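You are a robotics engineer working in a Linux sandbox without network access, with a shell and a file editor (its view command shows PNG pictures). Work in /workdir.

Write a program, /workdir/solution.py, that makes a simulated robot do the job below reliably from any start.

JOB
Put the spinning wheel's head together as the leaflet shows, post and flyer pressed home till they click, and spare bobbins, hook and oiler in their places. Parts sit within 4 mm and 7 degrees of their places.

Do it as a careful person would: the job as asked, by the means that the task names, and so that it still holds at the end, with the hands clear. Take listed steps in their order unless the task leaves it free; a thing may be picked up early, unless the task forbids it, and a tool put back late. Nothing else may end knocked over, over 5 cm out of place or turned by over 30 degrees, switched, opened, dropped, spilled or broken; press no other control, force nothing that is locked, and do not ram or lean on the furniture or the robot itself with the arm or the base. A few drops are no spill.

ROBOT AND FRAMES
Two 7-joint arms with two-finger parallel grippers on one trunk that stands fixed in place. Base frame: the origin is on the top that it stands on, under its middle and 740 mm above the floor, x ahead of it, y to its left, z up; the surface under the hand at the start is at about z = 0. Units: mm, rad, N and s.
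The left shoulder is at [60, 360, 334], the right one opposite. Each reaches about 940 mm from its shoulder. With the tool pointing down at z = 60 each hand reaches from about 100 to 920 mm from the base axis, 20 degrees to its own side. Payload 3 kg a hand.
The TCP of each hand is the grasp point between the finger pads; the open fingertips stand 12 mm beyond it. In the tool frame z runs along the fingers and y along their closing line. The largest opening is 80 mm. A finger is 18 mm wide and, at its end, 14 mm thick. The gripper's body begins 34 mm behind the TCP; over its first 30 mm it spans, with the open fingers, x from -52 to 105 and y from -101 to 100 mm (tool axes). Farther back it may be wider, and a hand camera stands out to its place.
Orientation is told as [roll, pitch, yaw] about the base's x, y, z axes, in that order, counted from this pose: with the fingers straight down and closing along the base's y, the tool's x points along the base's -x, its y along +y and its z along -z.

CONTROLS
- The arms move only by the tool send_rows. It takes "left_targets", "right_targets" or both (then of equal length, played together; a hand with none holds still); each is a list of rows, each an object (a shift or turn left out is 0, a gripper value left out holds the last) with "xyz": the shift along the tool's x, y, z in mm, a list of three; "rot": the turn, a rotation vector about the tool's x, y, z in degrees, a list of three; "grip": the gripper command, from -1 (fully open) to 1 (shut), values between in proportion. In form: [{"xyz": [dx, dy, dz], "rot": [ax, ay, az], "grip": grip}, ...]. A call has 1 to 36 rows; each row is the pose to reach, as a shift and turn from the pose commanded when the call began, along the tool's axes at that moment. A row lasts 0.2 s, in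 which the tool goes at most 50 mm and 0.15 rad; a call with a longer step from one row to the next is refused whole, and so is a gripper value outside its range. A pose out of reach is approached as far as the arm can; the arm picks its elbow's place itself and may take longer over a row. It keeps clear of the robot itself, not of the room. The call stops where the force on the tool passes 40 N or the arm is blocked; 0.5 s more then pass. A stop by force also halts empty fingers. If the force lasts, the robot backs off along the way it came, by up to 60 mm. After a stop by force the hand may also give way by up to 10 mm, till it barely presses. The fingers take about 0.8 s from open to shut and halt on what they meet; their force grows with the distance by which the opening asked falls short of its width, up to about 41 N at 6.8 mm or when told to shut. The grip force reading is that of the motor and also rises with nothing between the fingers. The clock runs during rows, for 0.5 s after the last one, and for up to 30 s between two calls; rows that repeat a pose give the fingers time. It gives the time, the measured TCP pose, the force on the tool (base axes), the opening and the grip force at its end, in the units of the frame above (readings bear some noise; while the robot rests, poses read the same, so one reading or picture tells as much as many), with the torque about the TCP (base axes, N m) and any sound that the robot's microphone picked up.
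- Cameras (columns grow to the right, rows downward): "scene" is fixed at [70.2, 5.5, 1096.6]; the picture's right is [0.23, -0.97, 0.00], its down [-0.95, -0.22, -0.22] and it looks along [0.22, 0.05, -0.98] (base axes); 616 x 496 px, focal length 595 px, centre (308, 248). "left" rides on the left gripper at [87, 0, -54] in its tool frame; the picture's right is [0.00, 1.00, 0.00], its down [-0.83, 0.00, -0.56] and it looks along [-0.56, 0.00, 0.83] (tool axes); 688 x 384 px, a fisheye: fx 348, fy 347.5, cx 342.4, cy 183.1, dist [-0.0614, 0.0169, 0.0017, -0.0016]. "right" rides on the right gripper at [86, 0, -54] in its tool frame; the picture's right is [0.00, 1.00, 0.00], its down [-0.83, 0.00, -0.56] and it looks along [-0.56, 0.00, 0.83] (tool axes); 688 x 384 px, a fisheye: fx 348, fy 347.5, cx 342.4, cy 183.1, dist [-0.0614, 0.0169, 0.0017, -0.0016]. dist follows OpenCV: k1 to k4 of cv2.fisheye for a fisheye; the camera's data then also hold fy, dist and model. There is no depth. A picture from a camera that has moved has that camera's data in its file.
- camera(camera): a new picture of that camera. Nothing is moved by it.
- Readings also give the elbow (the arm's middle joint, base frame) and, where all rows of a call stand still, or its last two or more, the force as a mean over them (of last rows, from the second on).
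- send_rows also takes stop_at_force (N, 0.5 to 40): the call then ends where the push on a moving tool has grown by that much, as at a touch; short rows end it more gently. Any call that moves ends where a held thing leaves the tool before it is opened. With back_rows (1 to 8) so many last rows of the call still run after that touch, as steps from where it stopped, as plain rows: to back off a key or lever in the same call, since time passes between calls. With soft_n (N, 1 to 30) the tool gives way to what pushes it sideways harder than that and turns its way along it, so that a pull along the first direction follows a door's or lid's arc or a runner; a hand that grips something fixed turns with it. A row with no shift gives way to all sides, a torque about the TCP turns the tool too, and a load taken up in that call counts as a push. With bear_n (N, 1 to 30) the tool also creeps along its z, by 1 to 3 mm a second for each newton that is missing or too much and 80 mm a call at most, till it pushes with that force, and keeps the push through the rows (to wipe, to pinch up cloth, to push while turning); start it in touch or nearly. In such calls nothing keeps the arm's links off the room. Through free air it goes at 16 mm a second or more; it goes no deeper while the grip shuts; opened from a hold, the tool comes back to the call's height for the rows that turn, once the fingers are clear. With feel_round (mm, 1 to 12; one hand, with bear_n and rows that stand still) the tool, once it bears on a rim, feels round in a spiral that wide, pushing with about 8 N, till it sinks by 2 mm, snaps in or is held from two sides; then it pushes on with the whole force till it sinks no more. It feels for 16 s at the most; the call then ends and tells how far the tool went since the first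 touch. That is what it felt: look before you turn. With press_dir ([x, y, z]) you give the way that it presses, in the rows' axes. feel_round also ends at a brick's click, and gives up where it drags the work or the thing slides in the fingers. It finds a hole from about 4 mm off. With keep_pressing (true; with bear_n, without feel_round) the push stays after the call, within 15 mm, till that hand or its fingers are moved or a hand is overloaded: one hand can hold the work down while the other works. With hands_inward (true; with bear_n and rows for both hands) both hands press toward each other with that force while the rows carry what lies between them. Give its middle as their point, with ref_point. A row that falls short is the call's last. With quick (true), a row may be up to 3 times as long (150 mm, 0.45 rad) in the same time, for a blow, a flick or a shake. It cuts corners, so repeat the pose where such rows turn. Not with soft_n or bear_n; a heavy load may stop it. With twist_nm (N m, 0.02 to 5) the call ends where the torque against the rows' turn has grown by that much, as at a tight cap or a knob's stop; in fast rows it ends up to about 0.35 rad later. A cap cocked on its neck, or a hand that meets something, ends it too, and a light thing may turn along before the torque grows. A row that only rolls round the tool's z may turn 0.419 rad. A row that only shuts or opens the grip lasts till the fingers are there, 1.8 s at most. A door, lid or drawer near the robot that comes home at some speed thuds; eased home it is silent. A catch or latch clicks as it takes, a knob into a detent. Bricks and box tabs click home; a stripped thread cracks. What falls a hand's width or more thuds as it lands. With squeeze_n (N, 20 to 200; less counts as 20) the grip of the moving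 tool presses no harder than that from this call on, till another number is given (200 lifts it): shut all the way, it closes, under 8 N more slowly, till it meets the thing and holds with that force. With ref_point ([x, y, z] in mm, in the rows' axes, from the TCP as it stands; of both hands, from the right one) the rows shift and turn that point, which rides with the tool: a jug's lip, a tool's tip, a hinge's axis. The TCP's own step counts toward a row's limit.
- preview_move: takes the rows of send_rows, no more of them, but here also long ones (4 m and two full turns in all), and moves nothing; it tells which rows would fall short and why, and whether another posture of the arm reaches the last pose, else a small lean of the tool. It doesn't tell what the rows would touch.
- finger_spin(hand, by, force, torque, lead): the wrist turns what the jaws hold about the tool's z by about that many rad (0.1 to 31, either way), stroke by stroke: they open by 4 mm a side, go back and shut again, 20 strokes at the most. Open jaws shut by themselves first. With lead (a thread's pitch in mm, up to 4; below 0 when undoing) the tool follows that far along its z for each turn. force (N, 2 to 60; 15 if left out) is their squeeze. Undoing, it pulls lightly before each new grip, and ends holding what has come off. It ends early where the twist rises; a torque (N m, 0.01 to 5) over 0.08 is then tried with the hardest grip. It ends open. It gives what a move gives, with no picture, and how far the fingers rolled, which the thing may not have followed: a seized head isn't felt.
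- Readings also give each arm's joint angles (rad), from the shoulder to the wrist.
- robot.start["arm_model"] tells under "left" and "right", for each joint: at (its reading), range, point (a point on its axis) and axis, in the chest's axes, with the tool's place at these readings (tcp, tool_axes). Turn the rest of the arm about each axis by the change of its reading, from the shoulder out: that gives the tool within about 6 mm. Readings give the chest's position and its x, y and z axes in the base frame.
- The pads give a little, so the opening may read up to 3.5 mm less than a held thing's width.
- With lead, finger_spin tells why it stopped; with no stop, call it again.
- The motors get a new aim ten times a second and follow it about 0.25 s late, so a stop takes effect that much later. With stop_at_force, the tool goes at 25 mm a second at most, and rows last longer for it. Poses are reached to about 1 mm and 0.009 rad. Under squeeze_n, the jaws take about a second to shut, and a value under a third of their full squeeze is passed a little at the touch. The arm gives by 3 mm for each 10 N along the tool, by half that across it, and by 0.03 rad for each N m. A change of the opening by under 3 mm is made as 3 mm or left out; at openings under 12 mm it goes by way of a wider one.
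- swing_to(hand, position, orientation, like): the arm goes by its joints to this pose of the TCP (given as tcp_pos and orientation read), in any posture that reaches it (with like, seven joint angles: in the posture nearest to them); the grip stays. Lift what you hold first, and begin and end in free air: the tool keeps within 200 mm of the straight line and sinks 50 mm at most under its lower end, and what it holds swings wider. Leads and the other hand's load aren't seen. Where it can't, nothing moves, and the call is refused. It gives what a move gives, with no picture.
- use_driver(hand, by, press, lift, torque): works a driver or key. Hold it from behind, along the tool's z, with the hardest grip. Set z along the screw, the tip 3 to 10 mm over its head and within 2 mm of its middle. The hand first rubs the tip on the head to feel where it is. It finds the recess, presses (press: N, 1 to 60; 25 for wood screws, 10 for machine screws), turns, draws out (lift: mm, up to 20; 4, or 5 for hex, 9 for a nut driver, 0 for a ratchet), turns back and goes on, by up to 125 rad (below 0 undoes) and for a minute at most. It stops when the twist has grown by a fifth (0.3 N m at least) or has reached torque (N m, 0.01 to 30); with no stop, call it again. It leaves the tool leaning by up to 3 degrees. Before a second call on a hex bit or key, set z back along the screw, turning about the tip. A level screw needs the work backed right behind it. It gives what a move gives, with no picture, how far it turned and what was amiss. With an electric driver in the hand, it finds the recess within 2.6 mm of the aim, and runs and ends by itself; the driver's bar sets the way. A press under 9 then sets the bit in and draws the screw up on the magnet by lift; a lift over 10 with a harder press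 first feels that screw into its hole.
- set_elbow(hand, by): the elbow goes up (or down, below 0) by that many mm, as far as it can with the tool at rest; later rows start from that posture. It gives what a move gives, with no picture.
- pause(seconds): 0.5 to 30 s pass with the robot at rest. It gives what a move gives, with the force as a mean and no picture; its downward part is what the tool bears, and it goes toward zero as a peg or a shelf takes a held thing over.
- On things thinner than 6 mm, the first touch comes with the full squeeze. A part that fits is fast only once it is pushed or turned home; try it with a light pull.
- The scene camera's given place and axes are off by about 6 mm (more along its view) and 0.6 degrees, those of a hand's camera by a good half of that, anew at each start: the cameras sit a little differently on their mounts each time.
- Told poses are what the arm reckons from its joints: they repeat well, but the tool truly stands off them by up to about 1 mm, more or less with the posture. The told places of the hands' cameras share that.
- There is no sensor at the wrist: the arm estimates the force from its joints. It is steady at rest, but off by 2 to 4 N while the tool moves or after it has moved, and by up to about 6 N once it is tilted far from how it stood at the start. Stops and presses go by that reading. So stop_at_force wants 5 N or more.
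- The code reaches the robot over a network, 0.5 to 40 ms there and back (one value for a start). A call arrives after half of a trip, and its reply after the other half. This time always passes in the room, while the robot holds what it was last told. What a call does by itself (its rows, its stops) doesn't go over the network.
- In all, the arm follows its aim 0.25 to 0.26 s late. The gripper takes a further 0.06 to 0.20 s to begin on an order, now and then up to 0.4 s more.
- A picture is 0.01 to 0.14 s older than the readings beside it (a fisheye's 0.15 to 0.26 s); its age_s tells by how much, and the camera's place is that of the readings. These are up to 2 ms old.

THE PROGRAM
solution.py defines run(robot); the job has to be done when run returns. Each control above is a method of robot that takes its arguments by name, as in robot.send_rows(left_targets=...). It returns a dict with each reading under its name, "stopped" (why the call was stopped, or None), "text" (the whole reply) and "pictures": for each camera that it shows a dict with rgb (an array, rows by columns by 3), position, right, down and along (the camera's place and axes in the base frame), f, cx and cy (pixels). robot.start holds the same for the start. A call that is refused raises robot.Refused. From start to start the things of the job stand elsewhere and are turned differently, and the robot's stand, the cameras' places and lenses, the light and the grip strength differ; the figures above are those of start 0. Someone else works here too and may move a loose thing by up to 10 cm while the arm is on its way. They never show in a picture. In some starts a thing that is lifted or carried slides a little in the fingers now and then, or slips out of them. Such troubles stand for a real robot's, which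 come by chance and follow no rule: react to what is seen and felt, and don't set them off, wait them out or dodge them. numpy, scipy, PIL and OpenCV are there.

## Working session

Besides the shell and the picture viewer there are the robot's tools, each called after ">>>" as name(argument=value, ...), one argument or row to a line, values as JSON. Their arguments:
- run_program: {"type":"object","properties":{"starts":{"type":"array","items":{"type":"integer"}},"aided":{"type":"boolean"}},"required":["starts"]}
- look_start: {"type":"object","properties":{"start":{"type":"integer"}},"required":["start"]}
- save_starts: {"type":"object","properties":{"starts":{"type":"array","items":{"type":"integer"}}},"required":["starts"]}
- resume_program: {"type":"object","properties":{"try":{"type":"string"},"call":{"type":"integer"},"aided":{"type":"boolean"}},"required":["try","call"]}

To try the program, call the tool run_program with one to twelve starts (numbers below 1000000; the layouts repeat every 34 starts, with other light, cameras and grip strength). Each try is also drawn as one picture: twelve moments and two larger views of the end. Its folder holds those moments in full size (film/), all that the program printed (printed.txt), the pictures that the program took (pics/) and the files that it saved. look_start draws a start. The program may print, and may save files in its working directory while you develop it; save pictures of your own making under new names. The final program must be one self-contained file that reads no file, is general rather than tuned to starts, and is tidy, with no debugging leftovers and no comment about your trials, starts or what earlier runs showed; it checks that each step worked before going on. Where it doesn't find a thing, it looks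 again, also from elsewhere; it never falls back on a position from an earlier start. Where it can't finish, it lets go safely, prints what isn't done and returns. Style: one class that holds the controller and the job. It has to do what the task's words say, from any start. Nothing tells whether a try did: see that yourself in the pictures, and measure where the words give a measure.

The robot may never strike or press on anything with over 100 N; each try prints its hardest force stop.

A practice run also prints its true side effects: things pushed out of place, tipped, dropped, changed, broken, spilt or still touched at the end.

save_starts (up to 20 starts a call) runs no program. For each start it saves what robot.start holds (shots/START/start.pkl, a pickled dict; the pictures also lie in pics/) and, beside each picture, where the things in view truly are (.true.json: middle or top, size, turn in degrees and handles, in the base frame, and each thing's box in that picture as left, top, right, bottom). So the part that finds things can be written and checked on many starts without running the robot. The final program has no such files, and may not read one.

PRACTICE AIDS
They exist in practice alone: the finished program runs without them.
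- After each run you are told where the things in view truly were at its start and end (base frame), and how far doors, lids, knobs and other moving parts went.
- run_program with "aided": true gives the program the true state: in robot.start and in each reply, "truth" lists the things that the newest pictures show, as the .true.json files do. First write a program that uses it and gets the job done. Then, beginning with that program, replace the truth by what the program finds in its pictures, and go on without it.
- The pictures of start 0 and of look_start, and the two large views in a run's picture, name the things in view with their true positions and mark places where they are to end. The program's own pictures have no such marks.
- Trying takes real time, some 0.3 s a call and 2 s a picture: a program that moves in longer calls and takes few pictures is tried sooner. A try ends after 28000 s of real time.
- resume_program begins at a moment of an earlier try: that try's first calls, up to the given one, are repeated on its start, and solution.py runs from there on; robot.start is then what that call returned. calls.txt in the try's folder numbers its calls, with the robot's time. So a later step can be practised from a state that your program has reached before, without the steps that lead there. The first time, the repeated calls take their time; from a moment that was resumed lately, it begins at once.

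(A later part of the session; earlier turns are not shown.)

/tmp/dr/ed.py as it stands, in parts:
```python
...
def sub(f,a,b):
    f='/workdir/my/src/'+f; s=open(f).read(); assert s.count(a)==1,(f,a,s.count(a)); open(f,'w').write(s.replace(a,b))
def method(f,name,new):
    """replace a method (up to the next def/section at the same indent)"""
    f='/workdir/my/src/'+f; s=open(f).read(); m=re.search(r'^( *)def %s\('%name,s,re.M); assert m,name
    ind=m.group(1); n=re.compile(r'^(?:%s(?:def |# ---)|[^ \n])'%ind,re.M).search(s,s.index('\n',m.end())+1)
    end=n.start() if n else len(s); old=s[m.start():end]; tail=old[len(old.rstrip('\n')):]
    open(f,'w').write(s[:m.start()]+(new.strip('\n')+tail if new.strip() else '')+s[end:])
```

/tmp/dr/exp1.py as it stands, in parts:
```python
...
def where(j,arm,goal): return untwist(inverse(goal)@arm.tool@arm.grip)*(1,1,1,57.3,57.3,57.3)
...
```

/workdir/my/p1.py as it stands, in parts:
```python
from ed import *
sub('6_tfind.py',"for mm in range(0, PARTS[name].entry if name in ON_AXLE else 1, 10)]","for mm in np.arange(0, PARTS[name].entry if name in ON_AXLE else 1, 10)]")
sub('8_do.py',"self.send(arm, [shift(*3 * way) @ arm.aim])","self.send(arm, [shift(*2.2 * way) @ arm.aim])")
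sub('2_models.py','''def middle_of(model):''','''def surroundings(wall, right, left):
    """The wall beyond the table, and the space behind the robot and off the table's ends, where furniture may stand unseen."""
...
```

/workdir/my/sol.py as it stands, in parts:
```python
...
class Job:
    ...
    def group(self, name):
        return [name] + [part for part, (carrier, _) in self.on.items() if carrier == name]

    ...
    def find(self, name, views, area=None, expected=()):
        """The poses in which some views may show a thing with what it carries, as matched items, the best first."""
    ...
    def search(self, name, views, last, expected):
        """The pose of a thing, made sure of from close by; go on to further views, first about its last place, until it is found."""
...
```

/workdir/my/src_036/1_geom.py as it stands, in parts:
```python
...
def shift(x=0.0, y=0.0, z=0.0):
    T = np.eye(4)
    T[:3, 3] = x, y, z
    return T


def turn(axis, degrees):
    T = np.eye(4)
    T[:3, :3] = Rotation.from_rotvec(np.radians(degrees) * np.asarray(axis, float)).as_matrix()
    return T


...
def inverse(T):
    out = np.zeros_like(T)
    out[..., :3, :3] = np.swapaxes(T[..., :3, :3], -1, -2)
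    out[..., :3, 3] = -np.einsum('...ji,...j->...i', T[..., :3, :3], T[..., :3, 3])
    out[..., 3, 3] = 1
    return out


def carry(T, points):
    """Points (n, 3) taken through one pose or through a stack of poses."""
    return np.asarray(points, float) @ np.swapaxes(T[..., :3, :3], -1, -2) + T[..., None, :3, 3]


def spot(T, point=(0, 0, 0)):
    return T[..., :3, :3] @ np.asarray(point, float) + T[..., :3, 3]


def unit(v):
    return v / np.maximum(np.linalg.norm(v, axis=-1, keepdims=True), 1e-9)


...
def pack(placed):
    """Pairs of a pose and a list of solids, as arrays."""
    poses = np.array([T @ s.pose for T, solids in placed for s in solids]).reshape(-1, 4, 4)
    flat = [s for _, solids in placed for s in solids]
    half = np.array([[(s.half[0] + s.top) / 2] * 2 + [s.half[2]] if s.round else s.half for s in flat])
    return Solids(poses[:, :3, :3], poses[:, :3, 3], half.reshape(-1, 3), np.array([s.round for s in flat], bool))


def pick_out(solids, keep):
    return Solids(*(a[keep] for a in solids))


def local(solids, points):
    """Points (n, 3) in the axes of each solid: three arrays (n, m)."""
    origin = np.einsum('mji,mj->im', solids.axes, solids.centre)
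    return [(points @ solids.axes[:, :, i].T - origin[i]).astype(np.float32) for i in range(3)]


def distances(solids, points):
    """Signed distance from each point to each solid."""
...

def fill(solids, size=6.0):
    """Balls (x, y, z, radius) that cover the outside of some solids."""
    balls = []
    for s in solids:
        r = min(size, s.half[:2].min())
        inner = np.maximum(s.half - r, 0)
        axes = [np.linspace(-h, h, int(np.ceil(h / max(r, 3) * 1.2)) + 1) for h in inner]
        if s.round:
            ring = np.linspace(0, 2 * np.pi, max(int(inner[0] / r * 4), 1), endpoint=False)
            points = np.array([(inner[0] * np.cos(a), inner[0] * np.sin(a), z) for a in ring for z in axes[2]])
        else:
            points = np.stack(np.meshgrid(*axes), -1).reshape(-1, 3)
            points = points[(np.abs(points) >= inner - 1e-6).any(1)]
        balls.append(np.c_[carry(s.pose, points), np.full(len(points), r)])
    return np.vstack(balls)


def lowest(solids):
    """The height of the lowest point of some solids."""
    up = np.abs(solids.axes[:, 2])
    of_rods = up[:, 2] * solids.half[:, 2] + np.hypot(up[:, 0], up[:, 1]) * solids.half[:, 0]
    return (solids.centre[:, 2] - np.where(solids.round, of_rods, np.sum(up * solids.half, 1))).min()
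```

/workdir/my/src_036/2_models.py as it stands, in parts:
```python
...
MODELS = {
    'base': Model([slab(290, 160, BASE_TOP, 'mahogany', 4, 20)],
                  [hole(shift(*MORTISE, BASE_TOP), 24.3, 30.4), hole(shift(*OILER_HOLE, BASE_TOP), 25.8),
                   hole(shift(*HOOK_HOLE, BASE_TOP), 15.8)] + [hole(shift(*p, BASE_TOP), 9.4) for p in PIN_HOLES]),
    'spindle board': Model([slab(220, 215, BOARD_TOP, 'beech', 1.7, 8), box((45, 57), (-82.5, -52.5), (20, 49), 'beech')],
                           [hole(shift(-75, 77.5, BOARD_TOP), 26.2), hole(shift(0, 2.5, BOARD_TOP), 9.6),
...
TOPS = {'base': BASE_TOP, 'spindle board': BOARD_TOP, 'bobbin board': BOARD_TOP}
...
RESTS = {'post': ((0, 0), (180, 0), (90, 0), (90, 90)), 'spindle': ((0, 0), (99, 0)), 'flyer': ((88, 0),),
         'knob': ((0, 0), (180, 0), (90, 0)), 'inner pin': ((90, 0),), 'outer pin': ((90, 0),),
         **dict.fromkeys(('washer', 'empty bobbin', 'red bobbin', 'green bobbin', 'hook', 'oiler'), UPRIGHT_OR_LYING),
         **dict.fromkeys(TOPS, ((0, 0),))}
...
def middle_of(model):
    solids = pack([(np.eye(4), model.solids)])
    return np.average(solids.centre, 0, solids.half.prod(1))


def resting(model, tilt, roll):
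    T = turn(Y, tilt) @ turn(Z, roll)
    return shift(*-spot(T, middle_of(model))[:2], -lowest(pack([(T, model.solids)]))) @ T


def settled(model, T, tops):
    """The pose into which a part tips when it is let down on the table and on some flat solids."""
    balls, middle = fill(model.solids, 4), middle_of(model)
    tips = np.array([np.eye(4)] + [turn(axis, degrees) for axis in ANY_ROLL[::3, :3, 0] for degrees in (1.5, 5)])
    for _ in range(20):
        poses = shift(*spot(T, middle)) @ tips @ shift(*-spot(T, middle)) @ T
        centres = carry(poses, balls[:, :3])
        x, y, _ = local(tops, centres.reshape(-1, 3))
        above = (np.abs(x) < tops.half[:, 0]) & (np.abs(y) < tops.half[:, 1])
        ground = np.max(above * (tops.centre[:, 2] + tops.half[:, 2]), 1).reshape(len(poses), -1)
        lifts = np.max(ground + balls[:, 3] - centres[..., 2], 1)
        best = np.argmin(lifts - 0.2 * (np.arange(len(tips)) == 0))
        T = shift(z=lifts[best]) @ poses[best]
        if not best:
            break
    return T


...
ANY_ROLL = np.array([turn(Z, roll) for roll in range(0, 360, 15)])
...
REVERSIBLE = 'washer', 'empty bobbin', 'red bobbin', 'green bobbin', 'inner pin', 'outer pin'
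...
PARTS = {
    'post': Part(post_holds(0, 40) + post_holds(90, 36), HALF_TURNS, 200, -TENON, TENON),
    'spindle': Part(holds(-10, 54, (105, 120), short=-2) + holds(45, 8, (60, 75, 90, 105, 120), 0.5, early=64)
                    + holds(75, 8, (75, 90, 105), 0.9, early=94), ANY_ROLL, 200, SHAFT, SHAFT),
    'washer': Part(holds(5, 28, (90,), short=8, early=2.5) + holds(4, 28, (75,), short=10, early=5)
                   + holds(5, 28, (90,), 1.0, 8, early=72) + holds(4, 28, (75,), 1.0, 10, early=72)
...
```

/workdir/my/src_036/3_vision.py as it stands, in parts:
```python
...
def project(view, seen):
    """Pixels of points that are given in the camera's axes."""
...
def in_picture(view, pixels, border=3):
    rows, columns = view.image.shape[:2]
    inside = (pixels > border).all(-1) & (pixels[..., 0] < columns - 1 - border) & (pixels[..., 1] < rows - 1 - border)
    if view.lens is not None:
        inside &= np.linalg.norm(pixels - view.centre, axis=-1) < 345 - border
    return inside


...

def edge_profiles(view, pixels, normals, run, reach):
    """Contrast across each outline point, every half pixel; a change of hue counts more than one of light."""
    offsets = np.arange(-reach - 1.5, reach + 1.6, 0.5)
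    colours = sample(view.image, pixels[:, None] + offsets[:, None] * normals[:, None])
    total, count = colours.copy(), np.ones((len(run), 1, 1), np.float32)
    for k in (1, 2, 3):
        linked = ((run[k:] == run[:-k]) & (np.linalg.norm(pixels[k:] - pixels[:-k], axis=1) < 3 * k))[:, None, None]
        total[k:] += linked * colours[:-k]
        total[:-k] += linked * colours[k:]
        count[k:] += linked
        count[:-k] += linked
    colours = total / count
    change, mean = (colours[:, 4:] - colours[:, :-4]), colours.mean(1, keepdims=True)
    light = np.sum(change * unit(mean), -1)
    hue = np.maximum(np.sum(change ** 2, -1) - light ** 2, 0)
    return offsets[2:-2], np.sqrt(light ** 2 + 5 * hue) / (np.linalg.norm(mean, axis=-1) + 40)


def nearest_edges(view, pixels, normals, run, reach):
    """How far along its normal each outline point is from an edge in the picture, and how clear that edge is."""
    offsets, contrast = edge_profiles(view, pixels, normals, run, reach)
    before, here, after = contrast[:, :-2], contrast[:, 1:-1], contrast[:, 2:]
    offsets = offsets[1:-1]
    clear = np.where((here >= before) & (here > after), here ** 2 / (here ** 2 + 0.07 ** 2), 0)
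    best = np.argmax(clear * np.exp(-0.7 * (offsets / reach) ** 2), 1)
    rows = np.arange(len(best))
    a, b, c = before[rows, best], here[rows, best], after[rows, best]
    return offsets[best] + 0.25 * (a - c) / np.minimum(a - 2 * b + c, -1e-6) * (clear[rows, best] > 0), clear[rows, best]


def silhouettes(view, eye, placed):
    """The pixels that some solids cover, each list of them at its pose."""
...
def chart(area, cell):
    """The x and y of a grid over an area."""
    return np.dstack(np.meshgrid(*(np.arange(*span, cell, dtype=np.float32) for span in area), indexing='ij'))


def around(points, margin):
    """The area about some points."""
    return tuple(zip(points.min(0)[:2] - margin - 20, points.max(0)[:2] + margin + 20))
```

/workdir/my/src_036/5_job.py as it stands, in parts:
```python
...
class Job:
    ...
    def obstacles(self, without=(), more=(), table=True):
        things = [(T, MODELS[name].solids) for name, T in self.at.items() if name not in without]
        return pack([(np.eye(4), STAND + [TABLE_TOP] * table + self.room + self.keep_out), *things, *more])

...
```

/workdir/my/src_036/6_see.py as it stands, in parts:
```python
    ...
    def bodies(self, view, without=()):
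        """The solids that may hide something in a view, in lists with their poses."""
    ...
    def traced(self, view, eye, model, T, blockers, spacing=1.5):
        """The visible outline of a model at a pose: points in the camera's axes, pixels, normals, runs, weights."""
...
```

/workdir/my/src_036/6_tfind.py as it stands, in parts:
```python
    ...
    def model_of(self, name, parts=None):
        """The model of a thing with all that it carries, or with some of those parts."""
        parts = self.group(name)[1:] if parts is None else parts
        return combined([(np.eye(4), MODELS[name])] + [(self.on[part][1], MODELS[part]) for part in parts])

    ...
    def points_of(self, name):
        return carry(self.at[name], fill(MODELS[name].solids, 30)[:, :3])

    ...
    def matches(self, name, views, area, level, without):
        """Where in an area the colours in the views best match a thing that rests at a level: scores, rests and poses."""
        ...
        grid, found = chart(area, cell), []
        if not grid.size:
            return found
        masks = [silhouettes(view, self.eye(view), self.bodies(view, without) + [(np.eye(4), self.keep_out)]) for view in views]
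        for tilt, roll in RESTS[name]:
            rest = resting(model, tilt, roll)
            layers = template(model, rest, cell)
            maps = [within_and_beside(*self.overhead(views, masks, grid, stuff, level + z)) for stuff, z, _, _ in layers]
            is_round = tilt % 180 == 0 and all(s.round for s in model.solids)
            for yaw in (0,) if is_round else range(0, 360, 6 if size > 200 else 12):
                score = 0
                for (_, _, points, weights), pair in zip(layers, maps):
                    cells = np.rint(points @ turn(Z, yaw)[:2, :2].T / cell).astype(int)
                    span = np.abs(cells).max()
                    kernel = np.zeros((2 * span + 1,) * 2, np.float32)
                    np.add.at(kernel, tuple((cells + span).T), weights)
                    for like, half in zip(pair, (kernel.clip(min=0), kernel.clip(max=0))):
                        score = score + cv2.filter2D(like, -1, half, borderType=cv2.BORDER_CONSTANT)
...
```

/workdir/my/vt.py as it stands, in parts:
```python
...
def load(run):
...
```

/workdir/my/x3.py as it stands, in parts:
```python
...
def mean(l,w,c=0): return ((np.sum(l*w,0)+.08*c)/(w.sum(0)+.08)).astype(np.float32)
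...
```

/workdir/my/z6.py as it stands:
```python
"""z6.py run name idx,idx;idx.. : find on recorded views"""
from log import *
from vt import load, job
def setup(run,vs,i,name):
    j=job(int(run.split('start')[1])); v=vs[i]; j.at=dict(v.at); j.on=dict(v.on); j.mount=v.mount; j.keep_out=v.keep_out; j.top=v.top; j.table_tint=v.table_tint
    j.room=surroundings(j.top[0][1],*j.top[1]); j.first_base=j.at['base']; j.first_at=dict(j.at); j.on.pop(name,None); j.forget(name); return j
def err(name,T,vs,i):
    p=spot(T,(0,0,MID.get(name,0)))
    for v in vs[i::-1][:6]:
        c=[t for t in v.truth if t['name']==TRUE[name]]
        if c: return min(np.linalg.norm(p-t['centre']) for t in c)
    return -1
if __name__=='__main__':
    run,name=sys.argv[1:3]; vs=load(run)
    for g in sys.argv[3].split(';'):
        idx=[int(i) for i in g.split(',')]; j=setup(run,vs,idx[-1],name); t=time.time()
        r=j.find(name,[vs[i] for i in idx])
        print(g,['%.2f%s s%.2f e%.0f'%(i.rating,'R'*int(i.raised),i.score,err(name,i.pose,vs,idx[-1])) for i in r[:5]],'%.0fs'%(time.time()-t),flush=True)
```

```bash
cd /workdir; for x in 028_start107 028_start120 028_start121 028_start127 033_start158 035_start231 035_start239 035_start249 036_start267 036_start290; do echo == $x; awk '/DROP/{d=NR} {L[NR]=$0} /slipped out/{ if(NR-d>3) {for(i=NR-4;i<NR;i++) print L[i]; k=NR} } k&&NR-k<7&&/find|SHED/{print}' runs/$x/log.txt | grep -v -E 'refit|fit ' | cut -c1-140; done
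```

```text
== 028_start107
  217 #60 v17   took w 39.8 (0.1 0.0 -0.6 0.0 0.0 0.0)
  217 #60 v17   PUT left
  219 #61 v17       ! stopped (left hand): the held thing left the tool; the commanded pose is now the measured one  F (-0.3 1.3 2.6) (-0.2 
  222 #63 v18    find post 1 0.48  (388.5 -296.9 18.0) err(-0.4 -0.0 -0.0) tilt 90 0.40 0.27 0.27 9s
  234 #65 v19    find post 1 0.51  (389.3 -298.1 18.0) err(0.4 -1.3 -0.0) tilt 90 0.44 0.18 3s
  234 #65 v19    find post 1 0.51  (389.3 -298.1 18.0) err(0.4 -1.3 -0.0) tilt 90 0.44 0.18 3s
  234 #65 v19   TAKE post left hold 9 False (0.0 0.0 110.0) (-1.0 0.0 -0.3) 40 0.0
  252 #72 v20      ! stopped in row 3 (left hand): the held thing left the tool; the commanded pose is now the measured one  F (0.2 0.3 0.2)
  258 #74 v21    find post 1 0.42  (388.8 -298.4 18.0) err(0.9 -1.3 -0.0) tilt 90 0.28 0.21 0.20 11s
  274 #76 v22    find post 1 0.61  (388.5 -297.4 18.0) err(0.5 -0.5 -0.0) tilt 90 0.53 0.33 0.18 3s
== 028_start120
  986 #367 v79  SEE_TO oiler
  986 #367 v79   TAKE oiler left hold 5 False (0.0 0.0 43.0) (-0.7 0.0 -0.7) 24 4
 1004 #376 v80      ! stopped in row 3 (left hand): the held thing left the tool; the commanded pose is now the measured one  F (-1.0 -3.1 2
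 1008 #378 v81    find oiler 1  3s
 1015 #380 v82    find oiler 2  4s
 1025 #382 v83    find oiler 3  4s
 1057 #396 v90    find oiler 10  9s
== 028_start121
  660 #263 v51   TAKE inner pin left hold 3 False (0.0 0.0 48.0) (-0.5 0.0 -0.9) 8 0.0
  676 #270 v52      ! stopped in row 3 (left hand): the held thing left the tool; the commanded pose is now the measured one  F (0.7 -0.5 -1
  681 #272 v53    find inner pin 1 0.14 raised (321.1 453.1 24.2) err(-115.9 -111.9 -40.8) tilt 5 0.14 1s
  688 #274 v54    find inner pin 2 0.16 raised (257.1 509.3 21.3) err(-179.9 -55.7 -43.7) tilt 5 0.15 1s
  695 #276 v55    find inner pin 3 0.14 raised (256.3 538.1 21.1) err(-180.7 -26.9 -43.9) tilt 5 0.13 2s
  704 #278 v56    find inner pin 1 0.18 raised (255.9 538.7 21.2) err(-181.1 -26.3 -43.8) tilt 5  1s
  711 #281 v57    find inner pin 2 0.23 raised (255.6 538.6 18.9) err(-179.4 -14.4 -46.1) tilt 9  1s
== 028_start127
  201 #54 v17  SEE_TO post
  201 #54 v17   TAKE post right hold 10 False (0.0 0.0 110.0) (1.0 0.0 -0.3) 40 0.0
  219 #62 v18      ! stopped in row 3 (right hand): the held thing left the tool; the commanded pose is now the measured one  F (0.5 1.9 0.7
  223 #64 v19    find post 1 0.51  (315.1 37.1 18.0) err(1.2 -0.5 -0.0) tilt 90 0.20 0.19 0.15 10s
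  238 #66 v20    find post 1 0.52  (314.7 36.9 18.0) err(0.8 -0.8 -0.0) tilt 90 0.23 0.20 0.14 5s
== 033_start158
  928 #431 v86   took w 50.1 (0.1 0.0 -0.0 0.0 0.0 0.0)
  928 #431 v86   PUT left
  930 #432 v86       ! stopped (left hand): the held thing left the tool; the commanded pose is now the measured one  F (0.8 2.1 1.3) (0.4 -
  930 #432 v86   SHED left
  934 #435 v87    find red bobbin 1 0.41  (519.2 165.1 42.5) err(0.2 1.1 -0.5) tilt 0  10s
  947 #437 v88    find red bobbin 1 0.45  (519.6 165.5 42.5) err(0.6 1.5 -0.5) tilt 0 0.39 1s
== 035_start231
  534 #209 v48   LAY_ASIDE right
  534 #209 v48   TAKE empty bobbin left hold 8 False (0.0 0.0 39.0) (-0.7 0.0 -0.7) 52 0.0
  550 #216 v49      ! stopped in row 3 (left hand): the held thing left the tool; the commanded p [[0.164, 0.353, -0.052, 2.206, -0.635, 1.2
  550 #216 v49   SHED left
  556 #219 v50    find empty bobbin 1 0.37  (517.7 474.5 25.7) err(-0.3 0.5 -0.3) tilt 90 0.37 6s
  566 #221 v51    find empty bobbin 1 0.42  (518.3 475.4 25.7) err(0.3 1.4 -0.3) tilt 90 0.35 0.35 1s
  571 #223 v52    find empty bobbin 2 0.43  (517.5 475.2 25.7) err(-0.5 1.2 -0.3) tilt 90 0.43 0.43 2s
== 035_start239
  221 #87 v22   took w 6.8 (-0.2 0.0 -0.2 0.0 0.0 0.0)
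  221 #87 v22   PUT right
  230 #91 v22       ! stopped (right hand): the held thing left the tool; the commanded pose is n [[0.358, -0.506, -1.204, 2.049, -0.508, 1.
  230 #91 v22   SHED right
  239 #97 v23    find spindle 1  6s
== 035_start249
  572 #287 v60   took w 7.1 (0.3 0.0 0.5 0.0 0.0 0.0)
  572 #287 v60   PUT right
  577 #289 v60       ! stopped (right hand): the held thing left the tool; the commanded pose is n [[0.347, -0.504, -1.196, 2.054, -0.503, 1
  577 #289 v60   SHED right
  590 #297 v61    find inner pin 1 0.24 raised (351.0 305.2 14.9) err(-5.0 3.2 -1.1) tilt 102 0.20 0.23 0.22 1s
  604 #303 v62    find inner pin 1 0.26 raised (367.7 304.8 34.8) err(11.7 2.8 18.8) tilt 102 0.26 0.19 0.17 0s
  608 #305 v63    find inner pin 2 0.33 raised (357.4 302.3 18.3) err(1.4 0.3 2.3) tilt 102 0.33 0.24 0.21 1s
== 036_start267
  445 #171 v40    took w 4.6 (-0.4 0.0 -0.1 0.0 0.0 0.0)
  445 #171 v40    SET_DOWN left (500.0 320.0 15.0)
  451 #174 v40        ! stopped (left hand): the held thing left the tool; the commanded pose is no [[0.079, 0.229, 0.012, 2.587, -0.017, 0.
  451 #174 v40   SHED left
  459 #180 v41    find washer 1 0.42  (499.6 320.3 14.0) err(0.6 -0.7 0.0) tilt 90 0.18 0.17 0.16 5s
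  466 #182 v42    find washer 1 0.46  (499.8 319.6 14.0) err(0.8 -1.4 0.0) tilt 90 0.46 0s
  977 #348 v88   took w 20.8 (-0.3 0.0 0.2 0.0 0.0 0.0)
  977 #348 v88   PUT left
  985 #352 v88       ! stopped (left hand): the held thing left the tool; the commanded pose is no [[-0.133, 0.152, 0.436, 2.264, 0.749, 0.4
  985 #352 v88   SHED left
  993 #358 v89    find knob 1 0.12 raised (439.3 314.9 30.6) err(-94.7 229.4 19.6) tilt 90  7s
 1004 #360 v90    find knob 2 0.14 raised (438.3 139.1 37.6) err(-93.7 54.1 28.6) tilt 90 0.13 0.13 9s
== 036_start290
  698 #311 v66   TAKE flyer right hold 12 False (3.9 0.0 32.3) (-1.0 0.0 0.2) 16 0.0
  717 #321 v67      ! stopped in row 3 (right hand): the held thing left the tool; the commanded  [[0.361, -0.517, -1.204, 2.049, -0.513, 1.
  717 #321 v67   SHED right
  737 #332 v68    find flyer 1 0.45 raised (276.8 -80.6 35.5) err(-0.2 -0.4 -0.6) tilt 101 0.29 5s
  745 #334 v69    find flyer 1 0.42 raised (276.4 -80.7 34.7) err(-0.6 -0.6 -1.1) tilt 101 0.42 0.14 6s
  757 #336 v70    find flyer 2 0.39 raised (276.3 -80.9 35.6) err(-0.7 -0.8 -0.2) tilt 101 0.39 0.16 11s
```

```bash
cd /workdir/my; cat ep.py; cat vt.py; cat sv.py; python3 ep.py 036 | cut -c1-200; ls ../runs | tail -45 | tr '\n' ' '; ls ../runs/*/views.* | tr '\n' ' '
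```

```text
import sys,re,glob
for f in sorted(glob.glob('/workdir/runs/%s*/log.txt'%sys.argv[1])):
    L=open(f).read().splitlines(); out=[]
    for i,l in enumerate(L):
        m=re.match(r' *(\d+) #\d+ v(\d+) +LOCATE (.*)',l)
        if m and int(m.group(1))>140:
            F=[]
            for k in L[i+1:]:
                if ' find ' in k: F.append(k)
                elif not re.search('route|reach failed|state|!',k): break
            if F:
                e=re.search(r'err\((.*?)\) tilt (\d+)',F[-1]); r=re.search(r'find \D+ \d+ (0\.\d+)?( raised)?',F[-1])
                err=sum(float(x)**2 for x in e.group(1).split())**.5 if e else -1
                out.append('%s v%d n%d %s%s e%.0f%s'%(m.group(3),int(m.group(2))+1,len(F),r.group(1),'R'*bool(r.group(2)),err,' <<<'*(len(F)>4 or not 0<=err<4)))
    print(f.split('/')[-2],'; '.join(out))
"""offline vision test helpers"""
import sys; sys.path.insert(0,'/workdir/my')
from sol import *
import sol, pickle, time
from lib import tile, rmat
np.set_printoptions(precision=3,suppress=True,linewidth=200)
def view_of(l):
    v=read_picture(l['pic']); v.camera=l['hand']; st=l['st']; v.tools={}
    for h in HANDS:
        T=shift(*st[h+'_tcp_pos']); T[:3,:3]=rmat(st[h+'_orientation']); v.tools[h]=T
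    if v.camera in HANDS: v.tools[v.camera]=v.told@inverse(CAMERA_MOUNT)
    v.widths={h:st[h+'_gripper_width'] for h in HANDS}; v.rgb=l['pic']['rgb']
    return v
def item(name,T,sigma=(5,5,0,0,0,.05),hand=None,only=None,model=None,axes=None):
    return SimpleNamespace(name=name,model=model or MODELS[name],pose=T,hand=hand,only=only,sigma=np.array(sigma,float),axes=shift(*T[:3,3]) if axes is None else axes)
def overlay(job,views,idx,scale=2,crop=None,pad=15,only=None):
    ims=[]
    for v in idx:
        im=cv2.resize(np.clip(views[v].rgb*1.25,0,255).astype(np.uint8),None,fx=scale,fy=scale,interpolation=cv2.INTER_CUBIC); allp=[]
        for vv,i,line,miss,clear,slope in job.dbg:
            if vv!=v or (only is not None and i not in only): continue
            allp.append(line.pixels)
            for p,m,c in list(zip(line.pixels,miss,clear))[::2]:
                q=((p+.5)*scale).astype(int)
                im[q[1]-(scale>2):q[1]+1,q[0]-(scale>2):q[0]+1]=(0,255,0) if abs(m)<1 and c>.3 else (0,200,255)
        if crop and allp:
            p=np.vstack(allp); a=np.maximum(p.min(0)-pad,0)*scale; b=(p.max(0)+pad)*scale
            im=im[int(a[1]):int(b[1]),int(a[0]):int(b[0])]
        ims.append(im[::-1,::-1] if views[v].lens is not None else im)
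    return ims
def chains(job,i):
    acc={}
    for vv,ii,line,miss,clear,slope in job.dbg:
        if ii!=i: continue
        mm=miss/np.linalg.norm(slope,axis=1)
        for r in np.unique(line.run):
            k=(line.run==r)&(clear>.4)&(line.weight>.9)
            if k.sum()>5: acc.setdefault(tuple(np.round(line.points[line.run==r][:,2].mean(keepdims=True)).astype(int))+(int(r),),[]).append(np.median(mm[k]))
    print({(int(k[0]),k[1]):'%.2f(%d)'%(np.median(v),len(v)) for k,v in sorted(acc.items())})
class Lazy:
    def __init__(s,d): s.png=d.pop('rgb'); s.__dict__.update(d)
    def __getattr__(s,n):
        if n not in('rgb','image','tint'): raise AttributeError(n)
        s.rgb=cv2.imdecode(s.png,1); s.image=cv2.GaussianBlur(s.rgb.astype(np.float32),(0,0),0.7); s.tint=tints(s.rgb); return getattr(s,n)
def load(run):
    vs=[]; import os
    if os.path.exists(f'/workdir/runs/{run}/views.stream'):
        f=open(f'/workdir/runs/{run}/views.stream','rb')
        with suppress(EOFError):
            while True: vs.append(Lazy(pickle.load(f)))
        return vs
    for d in pickle.load(open(f'/workdir/runs/{run}/views.pkl','rb')):
        v=SimpleNamespace(**d); v.image=cv2.GaussianBlur(v.rgb.astype(np.float32),(0,0),0.7); v.tint=tints(v.rgb); vs.append(v)
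    return vs
def job(n):
    from fake import Fake, layout
    f=Fake(n%34); j=Job(f); f.job=j; j.at=layout(n%34); return j
"""sv.py run idx,idx [cols] : views with model overlays as believed at the time"""
from vt import *
run=sys.argv[1]; vs=load(run); idx=[int(i) for i in sys.argv[2].split(',')] if len(sys.argv)>2 else range(len(vs))
j=job(int(run.split('start')[1])); ims=[]
print([(i,v.camera[0],v.tag,round(v.clock)) for i,v in enumerate(vs)] if len(vs)<30 else len(vs))
for i in [i for i in idx if i<len(vs)]:
    v=vs[i]; j.at=dict(v.at); j.mount=v.mount
    im=np.clip(v.rgb*1.35,0,255).astype(np.uint8).copy()
    if len(sys.argv)<5:
        P=dict(j.at); P.update({l:v.tools[h]@g for h,(w,l,g) in v.holds.items() if l})
        for n,T in P.items():
            if 'board' in n or n=='leaflet': continue
            l=j.traced(v,j.eye(v),MODELS[n],T,pack(j.bodies(v,[n])),4)
            for p in l.pixels.round().astype(int): im[p[1],p[0]]=(0,255,255)
    im=np.ascontiguousarray(im[::-1,::-1] if v.lens is not None else im); cv2.putText(im,'%d %s'%(i,v.camera),(5,15),0,.5,(255,255,255),1); ims.append(im)
tile(ims,int(sys.argv[3]) if len(sys.argv)>3 else 2,'v.png')
036_start261 oiler v17 n2 0.45 e1; spindle v24 n4 0.30 e1; empty bobbin v49 n3 0.36R e1; knob v67 n2 0.52 e1; outer pin v87 n8 0.22R e158 <<<; hook v102 n2 0.78 e1
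036_start267 oiler v16 n2 0.51 e2; spindle v23 n3 0.31R e2; washer v41 n2 0.46 e2; empty bobbin v52 n7 None e-1 <<<; knob v71 n10 0.44 e1 <<<; knob v89 n14 0.14R e446 <<<
036_start272 oiler v17 n2 0.47 e1; post v19 n3 0.47R e2; washer v39 n3 0.50R e1; washer v44 n3 0.52R e1; flyer v62 n5 0.27R e1 <<<; inner pin v81 n3 0.38R e2; inner pin v84 n3 0.56R e8 <<<; spindle bo
036_start275 oiler v17 n3 0.44 e1; spindle v26 n3 0.33R e2; empty bobbin v51 n3 0.36R e1; bobbin board v63 n3 0.33 e3; flyer v66 n3 0.36R e2; knob v79 n3 0.40R e1; outer pin v94 n3 0.33R e3; green bob
036_start278 knob v16 n2 0.43 e1; oiler v17 n2 0.43 e1; post v19 n3 0.53 e1; washer v45 n8 0.35R e105 <<<; washer v56 n22 0.24R e460 <<<; washer v86 n29 0.17 e627 <<<; washer v130 n9 0.13R e188 <<<
036_start281 knob v16 n2 0.49 e2; oiler v17 n2 0.45 e1; base v39 n3 0.34 e1; spindle v42 n5 0.30R e2 <<<; spindle v47 n4 0.33R e2; spindle v51 n4 0.37R e2; spindle v55 n3 0.34R e2; spindle v58 n6 0.30
036_start284 oiler v16 n2 0.50 e2; post v18 n2 0.42 e1; washer v42 n3 0.43R e1; flyer v60 n7 0.30R e1 <<<; inner pin v86 n3 0.44R e3; oiler v96 n2 0.59 e1; oiler v101 n2 0.52 e0; oiler v104 n2 0.44 e0
036_start287 knob v16 n2 0.55 e1; oiler v17 n2 0.44 e1; base v18 n2 0.57 e1; post v20 n2 0.48 e0; spindle v32 n7 0.34R e2 <<<; spindle v45 n5 0.31R e1 <<<; spindle v52 n2 0.46 e1; empty bobbin v81 n5 
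036_start290 oiler v17 n2 0.42 e0; post v19 n2 0.55 e1; washer v48 n2 0.67 e1; washer v51 n2 0.48 e1; flyer v68 n3 0.39R e1; flyer v74 n3 0.38 e1; inner pin v92 n3 0.36R e2; red bobbin v103 n3 0.42 e1
036_start296 oiler v16 n2 0.50 e2; post v20 n3 0.39R e1; washer v42 n3 0.38R e1; flyer v61 n3 0.37R e2; inner pin v87 n4 0.40R e4; red bobbin v101 n4 0.34R e1
027_start130 028_start105 028_start107 028_start111 028_start114 028_start115 028_start116 028_start118 028_start120 028_start121 028_start124 028_start127 028_start157 029_start115 030_start121 031_start157 032_start157 033_start145 033_start148 033_start149 033_start154 033_start158 033_start191 034_start208 034_start210 034_start212 034_start224 034_start228 034_start235 035_start231 035_start235 035_start237 035_start239 035_start240 035_start249 036_start261 036_start267 036_start272 036_start275 036_start278 036_start281 036_start284 036_start287 036_start290 036_start296 ../runs/007_start0/views.pkl ../runs/008_start0/views.pkl ../runs/009_start0/views.pkl ../runs/010_start0/views.pkl ../runs/011_start0/views.pkl ../runs/012_start0/views.pkl ../runs/013_start0/views.pkl ../runs/014_start0/views.pkl ../runs/015_start0/views.pkl ../runs/016_start0/views.pkl ../runs/017_start0/views.pkl ../runs/018_start34/views.pkl ../runs/018_start35/views.pkl ../runs/018_start36/views.pkl ../runs/018_start37/views.pkl ../runs/018_start38/views.pkl ../runs/018_start39/views.pkl ../runs/018_start40/views.pkl ../runs/018_start41/views.pkl ../runs/018_start42/views.pkl ../runs/018_start43/views.pkl ../runs/018_start44/views.pkl ../runs/018_start45/views.pkl ../runs/021_start34/views.pkl ../runs/021_start37/views.pkl ../runs/021_start39/views.pkl ../runs/021_start44/views.pkl ../runs/022_start100/views.pkl ../runs/022_start101/views.pkl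 ../runs/022_start71/views.pkl ../runs/022_start73/views.pkl ../runs/022_start77/views.pkl ../runs/022_start78/views.pkl ../runs/022_start81/views.pkl ../runs/022_start83/views.pkl ../runs/022_start85/views.pkl ../runs/022_start90/views.pkl ../runs/022_start94/views.pkl ../runs/022_start98/views.pkl ../runs/027_start109/views.pkl ../runs/027_start117/views.pkl ../runs/027_start123/views.pkl ../runs/027_start130/views.pkl ../runs/028_start105/views.pkl ../runs/028_start115/views.pkl ../runs/028_start116/views.pkl ../runs/028_start118/views.pkl ../runs/028_start120/views.pkl ../runs/028_start127/views.pkl ../runs/028_start157/views.pkl ../runs/033_start145/views.pkl ../runs/033_start148/views.pkl ../runs/033_start149/views.pkl ../runs/033_start154/views.pkl ../runs/033_start158/views.pkl ../runs/033_start191/views.pkl ../runs/035_start231/views.pkl ../runs/035_start235/views.pkl ../runs/035_start237/views.pkl ../runs/035_start239/views.pkl ../runs/035_start240/views.pkl ../runs/035_start249/views.pkl ../runs/036_start261/views.stream ../runs/036_start267/views.stream ../runs/036_start272/views.stream ../runs/036_start275/views.stream ../runs/036_start278/views.stream ../runs/036_start281/views.stream ../runs/036_start284/views.stream ../runs/036_start287/views.stream ../runs/036_start290/views.stream ../runs/036_start296/views.stream 
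```

```bash
cd /workdir/my; export OMP_NUM_THREADS=1 OPENBLAS_NUM_THREADS=1; cp sol.py sol_036.py
cat > bench.py <<'Q'
"""bench.py part/of [filter]: find on the recorded first views of each search after a fall"""
import re,glob
from z6 import *
def episodes():
    E=[]
    for f in sorted(glob.glob('/workdir/runs/03[6-9]*/log.txt')+glob.glob('/workdir/runs/04*/log.txt')):
        L=open(f).read().splitlines(); fell=None; run=f.split('/')[-2]
        if not glob.glob(f.replace('log.txt','views.stream')): continue
        for i,l in enumerate(L):
            m=re.search(r'the (.*?) slipped out',l.split(':')[-1])
            if m: fell=m.group(1)
            m=re.match(r' *(\d+) #\d+ v(\d+) +LOCATE (.*)',l)
            if m and m.group(3).strip()==fell: E.append((run,fell,int(m.group(2))+1)); fell=None
    return E
if __name__=='__main__':
    a,b=map(int,sys.argv[1].split('/')); last=None
    for k,(run,name,i) in enumerate(episodes()):
        if k%b!=a or (len(sys.argv)>2 and not re.search(sys.argv[2],'%s %s'%(run,name))): continue
        if run!=last: vs=load(run); last=run
        out=[]; t=time.time()
        for idx in ([i],[i+1],[i,i+1]):
            j=setup(run,vs,idx[-1],name); r=j.find(name,[vs[n] for n in idx]); E=[err(name,x.pose,vs,min(i+2,len(vs)-1)) for x in r]
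            good=[(x.rating,e) for x,e in zip(r,E) if 0<=e<9]; bad=[x.rating for x,e in zip(r,E) if e>25 or e<0]
            out.append('%s%s/%s'%('*' if r and 0<=E[0]<9 else ' ','%.2f e%.0f'%good[0] if good else '-- ----','%.2f'%max(bad) if bad else '----'))
        print(run[4:].replace('start',''),'%-13s v%-3d'%(name,i),' | '.join(out),'%.0fs'%(time.time()-t),flush=True)
Q
(python3 bench.py 0/2 > b0.txt 2>&1 & python3 bench.py 1/2 > b1.txt 2>&1; wait); cat b0.txt b1.txt | sort -k2,2 -k1,1 > base.txt; cat base.txt
```

```text
Still running in the background as job /tmp/bash_jobs.1000/6ba978075e12 (pid 19744).
```

```bash
cd /workdir/my; cat > /tmp/e.py <<'Q'
import sys; sys.path.insert(0,'/workdir/my')
from ed import *
sub('1_geom.py','''def fill(solids, size=6.0):
    """Balls (x, y, z, radius) that cover the outside of some solids."""''','''def fill(solids, size=6.0, snug=False):
    """Balls (x, y, z, radius) that cover the outside of some solids; snug ones do not bulge out of a thin disc."""''')
sub('1_geom.py','r = min(size, s.half[:2].min())','r = min(size, (s.half if snug else s.half[:2]).min())')
method('1_geom.py','lowest','''
def extents(solids):
    """The heights of the lowest and of the highest point of each solid."""
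    up = np.abs(solids.axes[:, 2])
    of_rods = up[:, 2] * solids.half[:, 2] + np.hypot(up[:, 0], up[:, 1]) * solids.half[:, 0]
    half = np.where(solids.round, of_rods, np.sum(up * solids.half, 1))
    return solids.centre[:, 2] - half, solids.centre[:, 2] + half


def heights(solids, points):
    """How high some solids reach above the table at the places of some points."""
    rise = solids.centre[:, 2] - points[:, 2:]
    over = [np.abs(v + rise * solids.axes[:, 2, i]) < solids.half[:, i] for i, v in enumerate(local(solids, points))]
    return np.max(np.all(over, 0) * extents(solids)[1], 1, initial=0)
''')
sub('2_models.py','-lowest(pack([(T, model.solids)]))','-extents(pack([(T, model.solids)]))[0].min()')
method('2_models.py','settled','''
def settled(model, T, ground):
    """The pose into which a part tips when it is let down on the table and on some low solids."""
    balls, middle = fill(model.solids, 4, True), middle_of(model)
    ground = pick_out(ground, distances(ground, spot(T, middle)[None])[0] < np.linalg.norm(balls[:, :3] - middle, axis=1).max() + 30)
    for tipping in (1.5, 5), (0.4,):
        tips = np.array([np.eye(4)] + [turn(axis, degrees) for axis in ANY_ROLL[::3, :3, 0] for degrees in tipping])
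        for _ in range(20):
            poses = shift(*spot(T, middle)) @ tips @ shift(*-spot(T, middle)) @ T
            centres = carry(poses, balls[:, :3])
            lifts = np.max(heights(ground, centres.reshape(-1, 3)).reshape(len(poses), -1) + balls[:, 3] - centres[..., 2], 1)
            best = np.argmin(lifts - 0.04 * max(tipping) * (np.arange(len(tips)) == 0))
            T = shift(z=lifts[best]) @ poses[best]
            if not best:
                break
    return T
''')
sub('3_vision.py','''def edge_profiles(view, pixels, normals, run, reach):
    """Contrast across each outline point, every half pixel; a change of hue counts more than one of light."""''','''def contrast_of(change, colour):
    """How strong a change of colour is; one of hue counts more than one of light."""
    light = np.sum(change * unit(colour), -1)
    hue = np.maximum(np.sum(change ** 2, -1) - light ** 2, 0)
    return np.sqrt(light ** 2 + 5 * hue) / (np.linalg.norm(colour, axis=-1) + 40)


def clearness(contrast):
    return contrast ** 2 / (contrast ** 2 + 0.07 ** 2)


def edge_maps(view, mask):
    """For every 15 degrees of its normal, how clear an edge there is at or near each pixel, leaving out masked ones."""
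    across, down = (cv2.GaussianBlur(cv2.Sobel(view.image, -1, *order, scale=0.25), (0, 0), 0.8) for order in ((1, 0), (0, 1)))
    contrast = np.array([contrast_of(x * across + y * down, view.image) for x, y in np.float32(ANY_ROLL[:12, :2, 0])])
    edges = clearness(contrast) * (contrast > 0.94 * contrast.max(0)) * ~mask
    return np.array([cv2.GaussianBlur(cv2.dilate(each, np.ones((3, 3))), (0, 0), 1.2) for each in edges])


def edge_profiles(view, pixels, normals, run, reach):
    """Contrast across each outline point, every half pixel."""''')
sub('3_vision.py','''    change, mean = (colours[:, 4:] - colours[:, :-4]), colours.mean(1, keepdims=True)
    light = np.sum(change * unit(mean), -1)
    hue = np.maximum(np.sum(change ** 2, -1) - light ** 2, 0)
    return offsets[2:-2], np.sqrt(light ** 2 + 5 * hue) / (np.linalg.norm(mean, axis=-1) + 40)
''','''    return offsets[2:-2], contrast_of(colours[:, 4:] - colours[:, :-4], colours.mean(1, keepdims=True))
''')
sub('3_vision.py','here ** 2 / (here ** 2 + 0.07 ** 2)','clearness(here)')
method('6_tfind.py','guesses','''
    def edge_matches(self, name, view, area, top):
        """Where on the base or a board the edges in a view best match a part, whatever its colour: scores, rests and poses."""
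        eye, model, level, found = self.eye(view), MODELS[name], TOPS[top], []
        tiles = carry(self.at[top], [(x, y, level) for x, y in chart([(20 - half, half + 20) for half in MODELS[top].solids[0].half[:2]], 52).reshape(-1, 2)])
        tiles = [tile for tile in tiles if all(low < v < high for v, (low, high) in zip(tile, area)) and np.linalg.norm(tile - spot(eye)) < 520
                 and in_picture(view, project(view, spot(inverse(eye), tile)))]
        if not tiles:
            return found
        rims = np.zeros(view.image.shape[:2], np.uint8)
        rims[tuple(self.traced(view, eye, MODELS[top], self.at[top], pack([])).pixels.round().astype(int).T[::-1])] = 1
        maps = edge_maps(view, silhouettes(view, eye, self.bodies(view, [name, *TOPS])) | (cv2.dilate(rims, np.ones((5, 5))) > 0))
        steps = chart(((-26, 26), (-26, 26)), 3.5).reshape(-1, 2) @ self.at[top][:2, :2].T
        for (tilt, roll), tile in product(RESTS[name], tiles):
            rest = resting(model, tilt, roll)
            for yaw in yaws(model, tilt, 10)[::-1][:18 if name in REVERSIBLE else 36]:
                T = shift(*tile) @ turn(Z, yaw) @ rest
                line = self.traced(view, eye, model, T, pack([]), 4)
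                pixels = project(view, line.seen + (steps @ eye[:2, :3])[:, None]).round().astype(int)
                side = np.rint(np.arctan2(line.normals[:, 1], line.normals[:, 0]) * 12 / np.pi).astype(int) % 12
                edges = maps[side, pixels[..., 1].clip(0, maps.shape[1] - 1), pixels[..., 0].clip(0, maps.shape[2] - 1)]
                scores = edges @ line.weight / (line.weight.sum() + 10)
                found.append((scores.max(), (tilt, roll, level), shift(*steps[scores.argmax()]) @ T))
        return found

    def ground(self, without):
        """The low solids on which a part may have come to lie since the work began."""
        solids = pack([(T, MODELS[name].solids) for name, T in self.at.items() if name not in without and self.first_at])
        return pick_out(solids, extents(solids)[1] < 60)

    def sifted(self, name, found):
        """The best and most different among matches, let down on what lies under them: scores, poses, and whether they are raised."""
        group, model = self.group(name), self.model_of(name)
        inner = fill(model.solids, 9)[:, :3]
        size = np.ptp(inner, axis=0).max() + 18
        ground, known, kept = self.ground(group if name in PARTS else self.at), self.obstacles(group if name in PARTS else self.at), []
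        for score, rest, T in sorted(found, key=lambda match: -match[0])[:900]:
            if kept and score < 0.5 * kept[0][0]:
                break
            raised = rest[2] > 0 or distances(ground, carry(T, inner)).min(initial=0) < 0
            rivals = [np.linalg.norm(carry(T, inner) - points, axis=1).max() for _, kind, points, _ in kept if kind == (rest, raised)]
            if len(rivals) < (3 if raised else 6) and min(rivals, default=size) > 0.45 * size:
                pose = settled(model, T, ground) if raised else T
                rise = spot(pose, middle_of(model))[2] - spot(T, middle_of(model))[2]
                on_table = all(low + 15 < v < high - 15 for v, (low, high) in zip(spot(pose, middle_of(model)), self.top))
                if on_table and -0.8 * rest[2] <= rise < 20 and distances(known, carry(pose, inner)).min() > -3:
                    kept.append((score, (rest, raised), carry(T, inner), pose))
        return [(score, pose, raised) for score, (_, raised), _, pose in kept]

    def guesses(self, name, views, area):
        """Likely poses of a thing; once work is under way, a part may lie on the base or a board."""
        group, size = self.group(name), np.ptp(fill(MODELS[name].solids, 9)[:, :3], axis=0).max() + 18
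        tops = [top for top in TOPS if top in self.first_at and name in PARTS]
        found = self.matches(name, views, area, 0, group)
        for top in tops:
            near = np.array([np.clip(span, *limits) for span, limits in zip(around(self.points_of(top), size / 2), area)])
            found += [match for share in (0.5, 1) for match in self.matches(name, views, near, share * TOPS[top], group + tops)]
        return self.sifted(name, found)
''')
sub('6_tfind.py','''            is_round = tilt % 180 == 0 and all(s.round for s in model.solids)
            for yaw in (0,) if is_round else range(0, 360, 6 if size > 200 else 12):''','''            for yaw in yaws(model, tilt, 6 if size > 200 else 12):''')
sub('2_models.py','''def settled(''','''def yaws(model, tilt, step):
    """The turns on the table, in steps, in which a model with a tilt looks different."""
    return [0] if tilt % 180 == 0 and all(s.round for s in model.solids) else range(0, 360, step)


def settled(''')
Q
python3 /tmp/e.py; grep -n 'lowest(' src/*.py *.py | grep -v -E '^(sol|final|sol_036).py'; cat b0.txt b1.txt
```

```text
261 spindle       v24  *0.34 e1/---- |  -- ----/---- | *0.25 e4/---- 41s
261 knob          v67  *0.27 e9/---- | *0.52 e1/---- | *0.51 e1/---- 16s
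261 hook          v102 *0.62 e1/0.45 | *0.76 e1/0.47 | *0.78 e1/0.49 9s
267 washer        v41  *0.42 e1/0.17 | *0.45 e2/0.30 | *0.50 e1/0.28 15s
267 knob          v71   -- ----/0.18 |  -- ----/0.17 |  -- ----/0.18 24s
272 post          v19  *0.35 e2/---- | *0.48 e0/---- | *0.46 e1/---- 54s
272 flyer         v62  *0.31 e2/0.17 | *0.28 e3/---- | *0.31 e1/---- 27s
275 spindle       v26  *0.20 e4/---- |  -- ----/---- |  -- ----/---- 39s
275 knob          v79  *0.40 e2/---- | *0.45 e2/---- | *0.47 e2/---- 21s
275 green bobbin  v105 *0.20 e2/---- | *0.21 e2/---- | *0.23 e2/---- 49s
278 post          v19  *0.46 e2/---- | *0.40 e0/---- | *0.47 e1/---- 55s
284 post          v18  *0.47 e0/---- | *0.42 e1/0.14 | *0.47 e1/---- 54s
284 flyer         v60   -- ----/0.15 |  -- ----/0.15 |  -- ----/---- 28s
284 oiler         v96  *0.47 e1/0.32 | *0.59 e1/0.41 | *0.62 e1/0.41 18s
287 empty bobbin  v81   -- ----/---- |  -- ----/0.15 |  -- ----/---- 39s
290 washer        v51  *0.42 e2/---- | *0.42 e1/0.16 | *0.49 e1/0.17 17s
290 flyer         v74  *0.34 e3/---- | *0.36 e2/---- | *0.34 e2/---- 27s
290 red bobbin    v103 *0.26 e2/---- | *0.32 e1/---- | *0.37 e1/---- 38s
296 washer        v42   -- ----/0.28 |  -- ----/0.33 |  -- ----/0.33 13s
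296 inner pin     v87   -- ----/---- | *0.33 e7/0.17 |  0.18 e2/0.21 6s
261 empty bobbin  v49   -- ----/---- |  -- ----/---- |  -- ----/---- 44s
261 outer pin     v87   0.16 e6/0.16 |  -- ----/0.16 |  -- ----/0.19 5s
267 spindle       v23  *0.25 e8/---- |  -- ----/---- | *0.23 e9/---- 36s
267 empty bobbin  v52   -- ----/0.13 |  -- ----/0.12 |  -- ----/---- 36s
267 knob          v89   -- ----/0.13 |  -- ----/0.14 |  -- ----/0.14 24s
272 washer        v39  *0.49 e1/0.13 | *0.43 e1/---- | *0.50 e1/---- 12s
272 inner pin     v81  *0.30 e2/---- | *0.34 e2/---- | *0.34 e3/---- 7s
275 empty bobbin  v51   -- ----/---- | *0.20 e1/---- |  -- ----/---- 35s
275 outer pin     v94   -- ----/0.19 |  -- ----/0.15 |  -- ----/0.20 7s
275 hook          v117  -- ----/0.13 |  -- ----/---- |  -- ----/---- 10s
278 washer        v45   -- ----/0.26 |  -- ----/---- |  -- ----/0.26 20s
284 washer        v42  *0.35 e1/0.18 | *0.49 e1/0.18 | *0.48 e1/0.20 15s
284 inner pin     v86  *0.46 e1/---- | *0.32 e1/---- | *0.36 e1/---- 5s
287 spindle       v32   -- ----/0.12 |  -- ----/0.12 |  -- ----/0.12 32s
290 post          v19  *0.40 e0/---- | *0.54 e1/---- | *0.52 e0/---- 54s
290 flyer         v68  *0.45 e1/---- | *0.32 e9/---- | *0.46 e1/---- 18s
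290 inner pin     v92   -- ----/0.13 |  -- ----/0.14 |  -- ----/0.21 8s
296 post          v20   -- ----/0.14 |  -- ----/0.16 |  -- ----/0.13 58s
296 flyer         v61  *0.38 e2/---- | *0.37 e1/---- | *0.41 e1/---- 29s
296 red bobbin    v101 *0.18 e1/---- | *0.27 e3/---- | *0.30 e1/---- 53s
```

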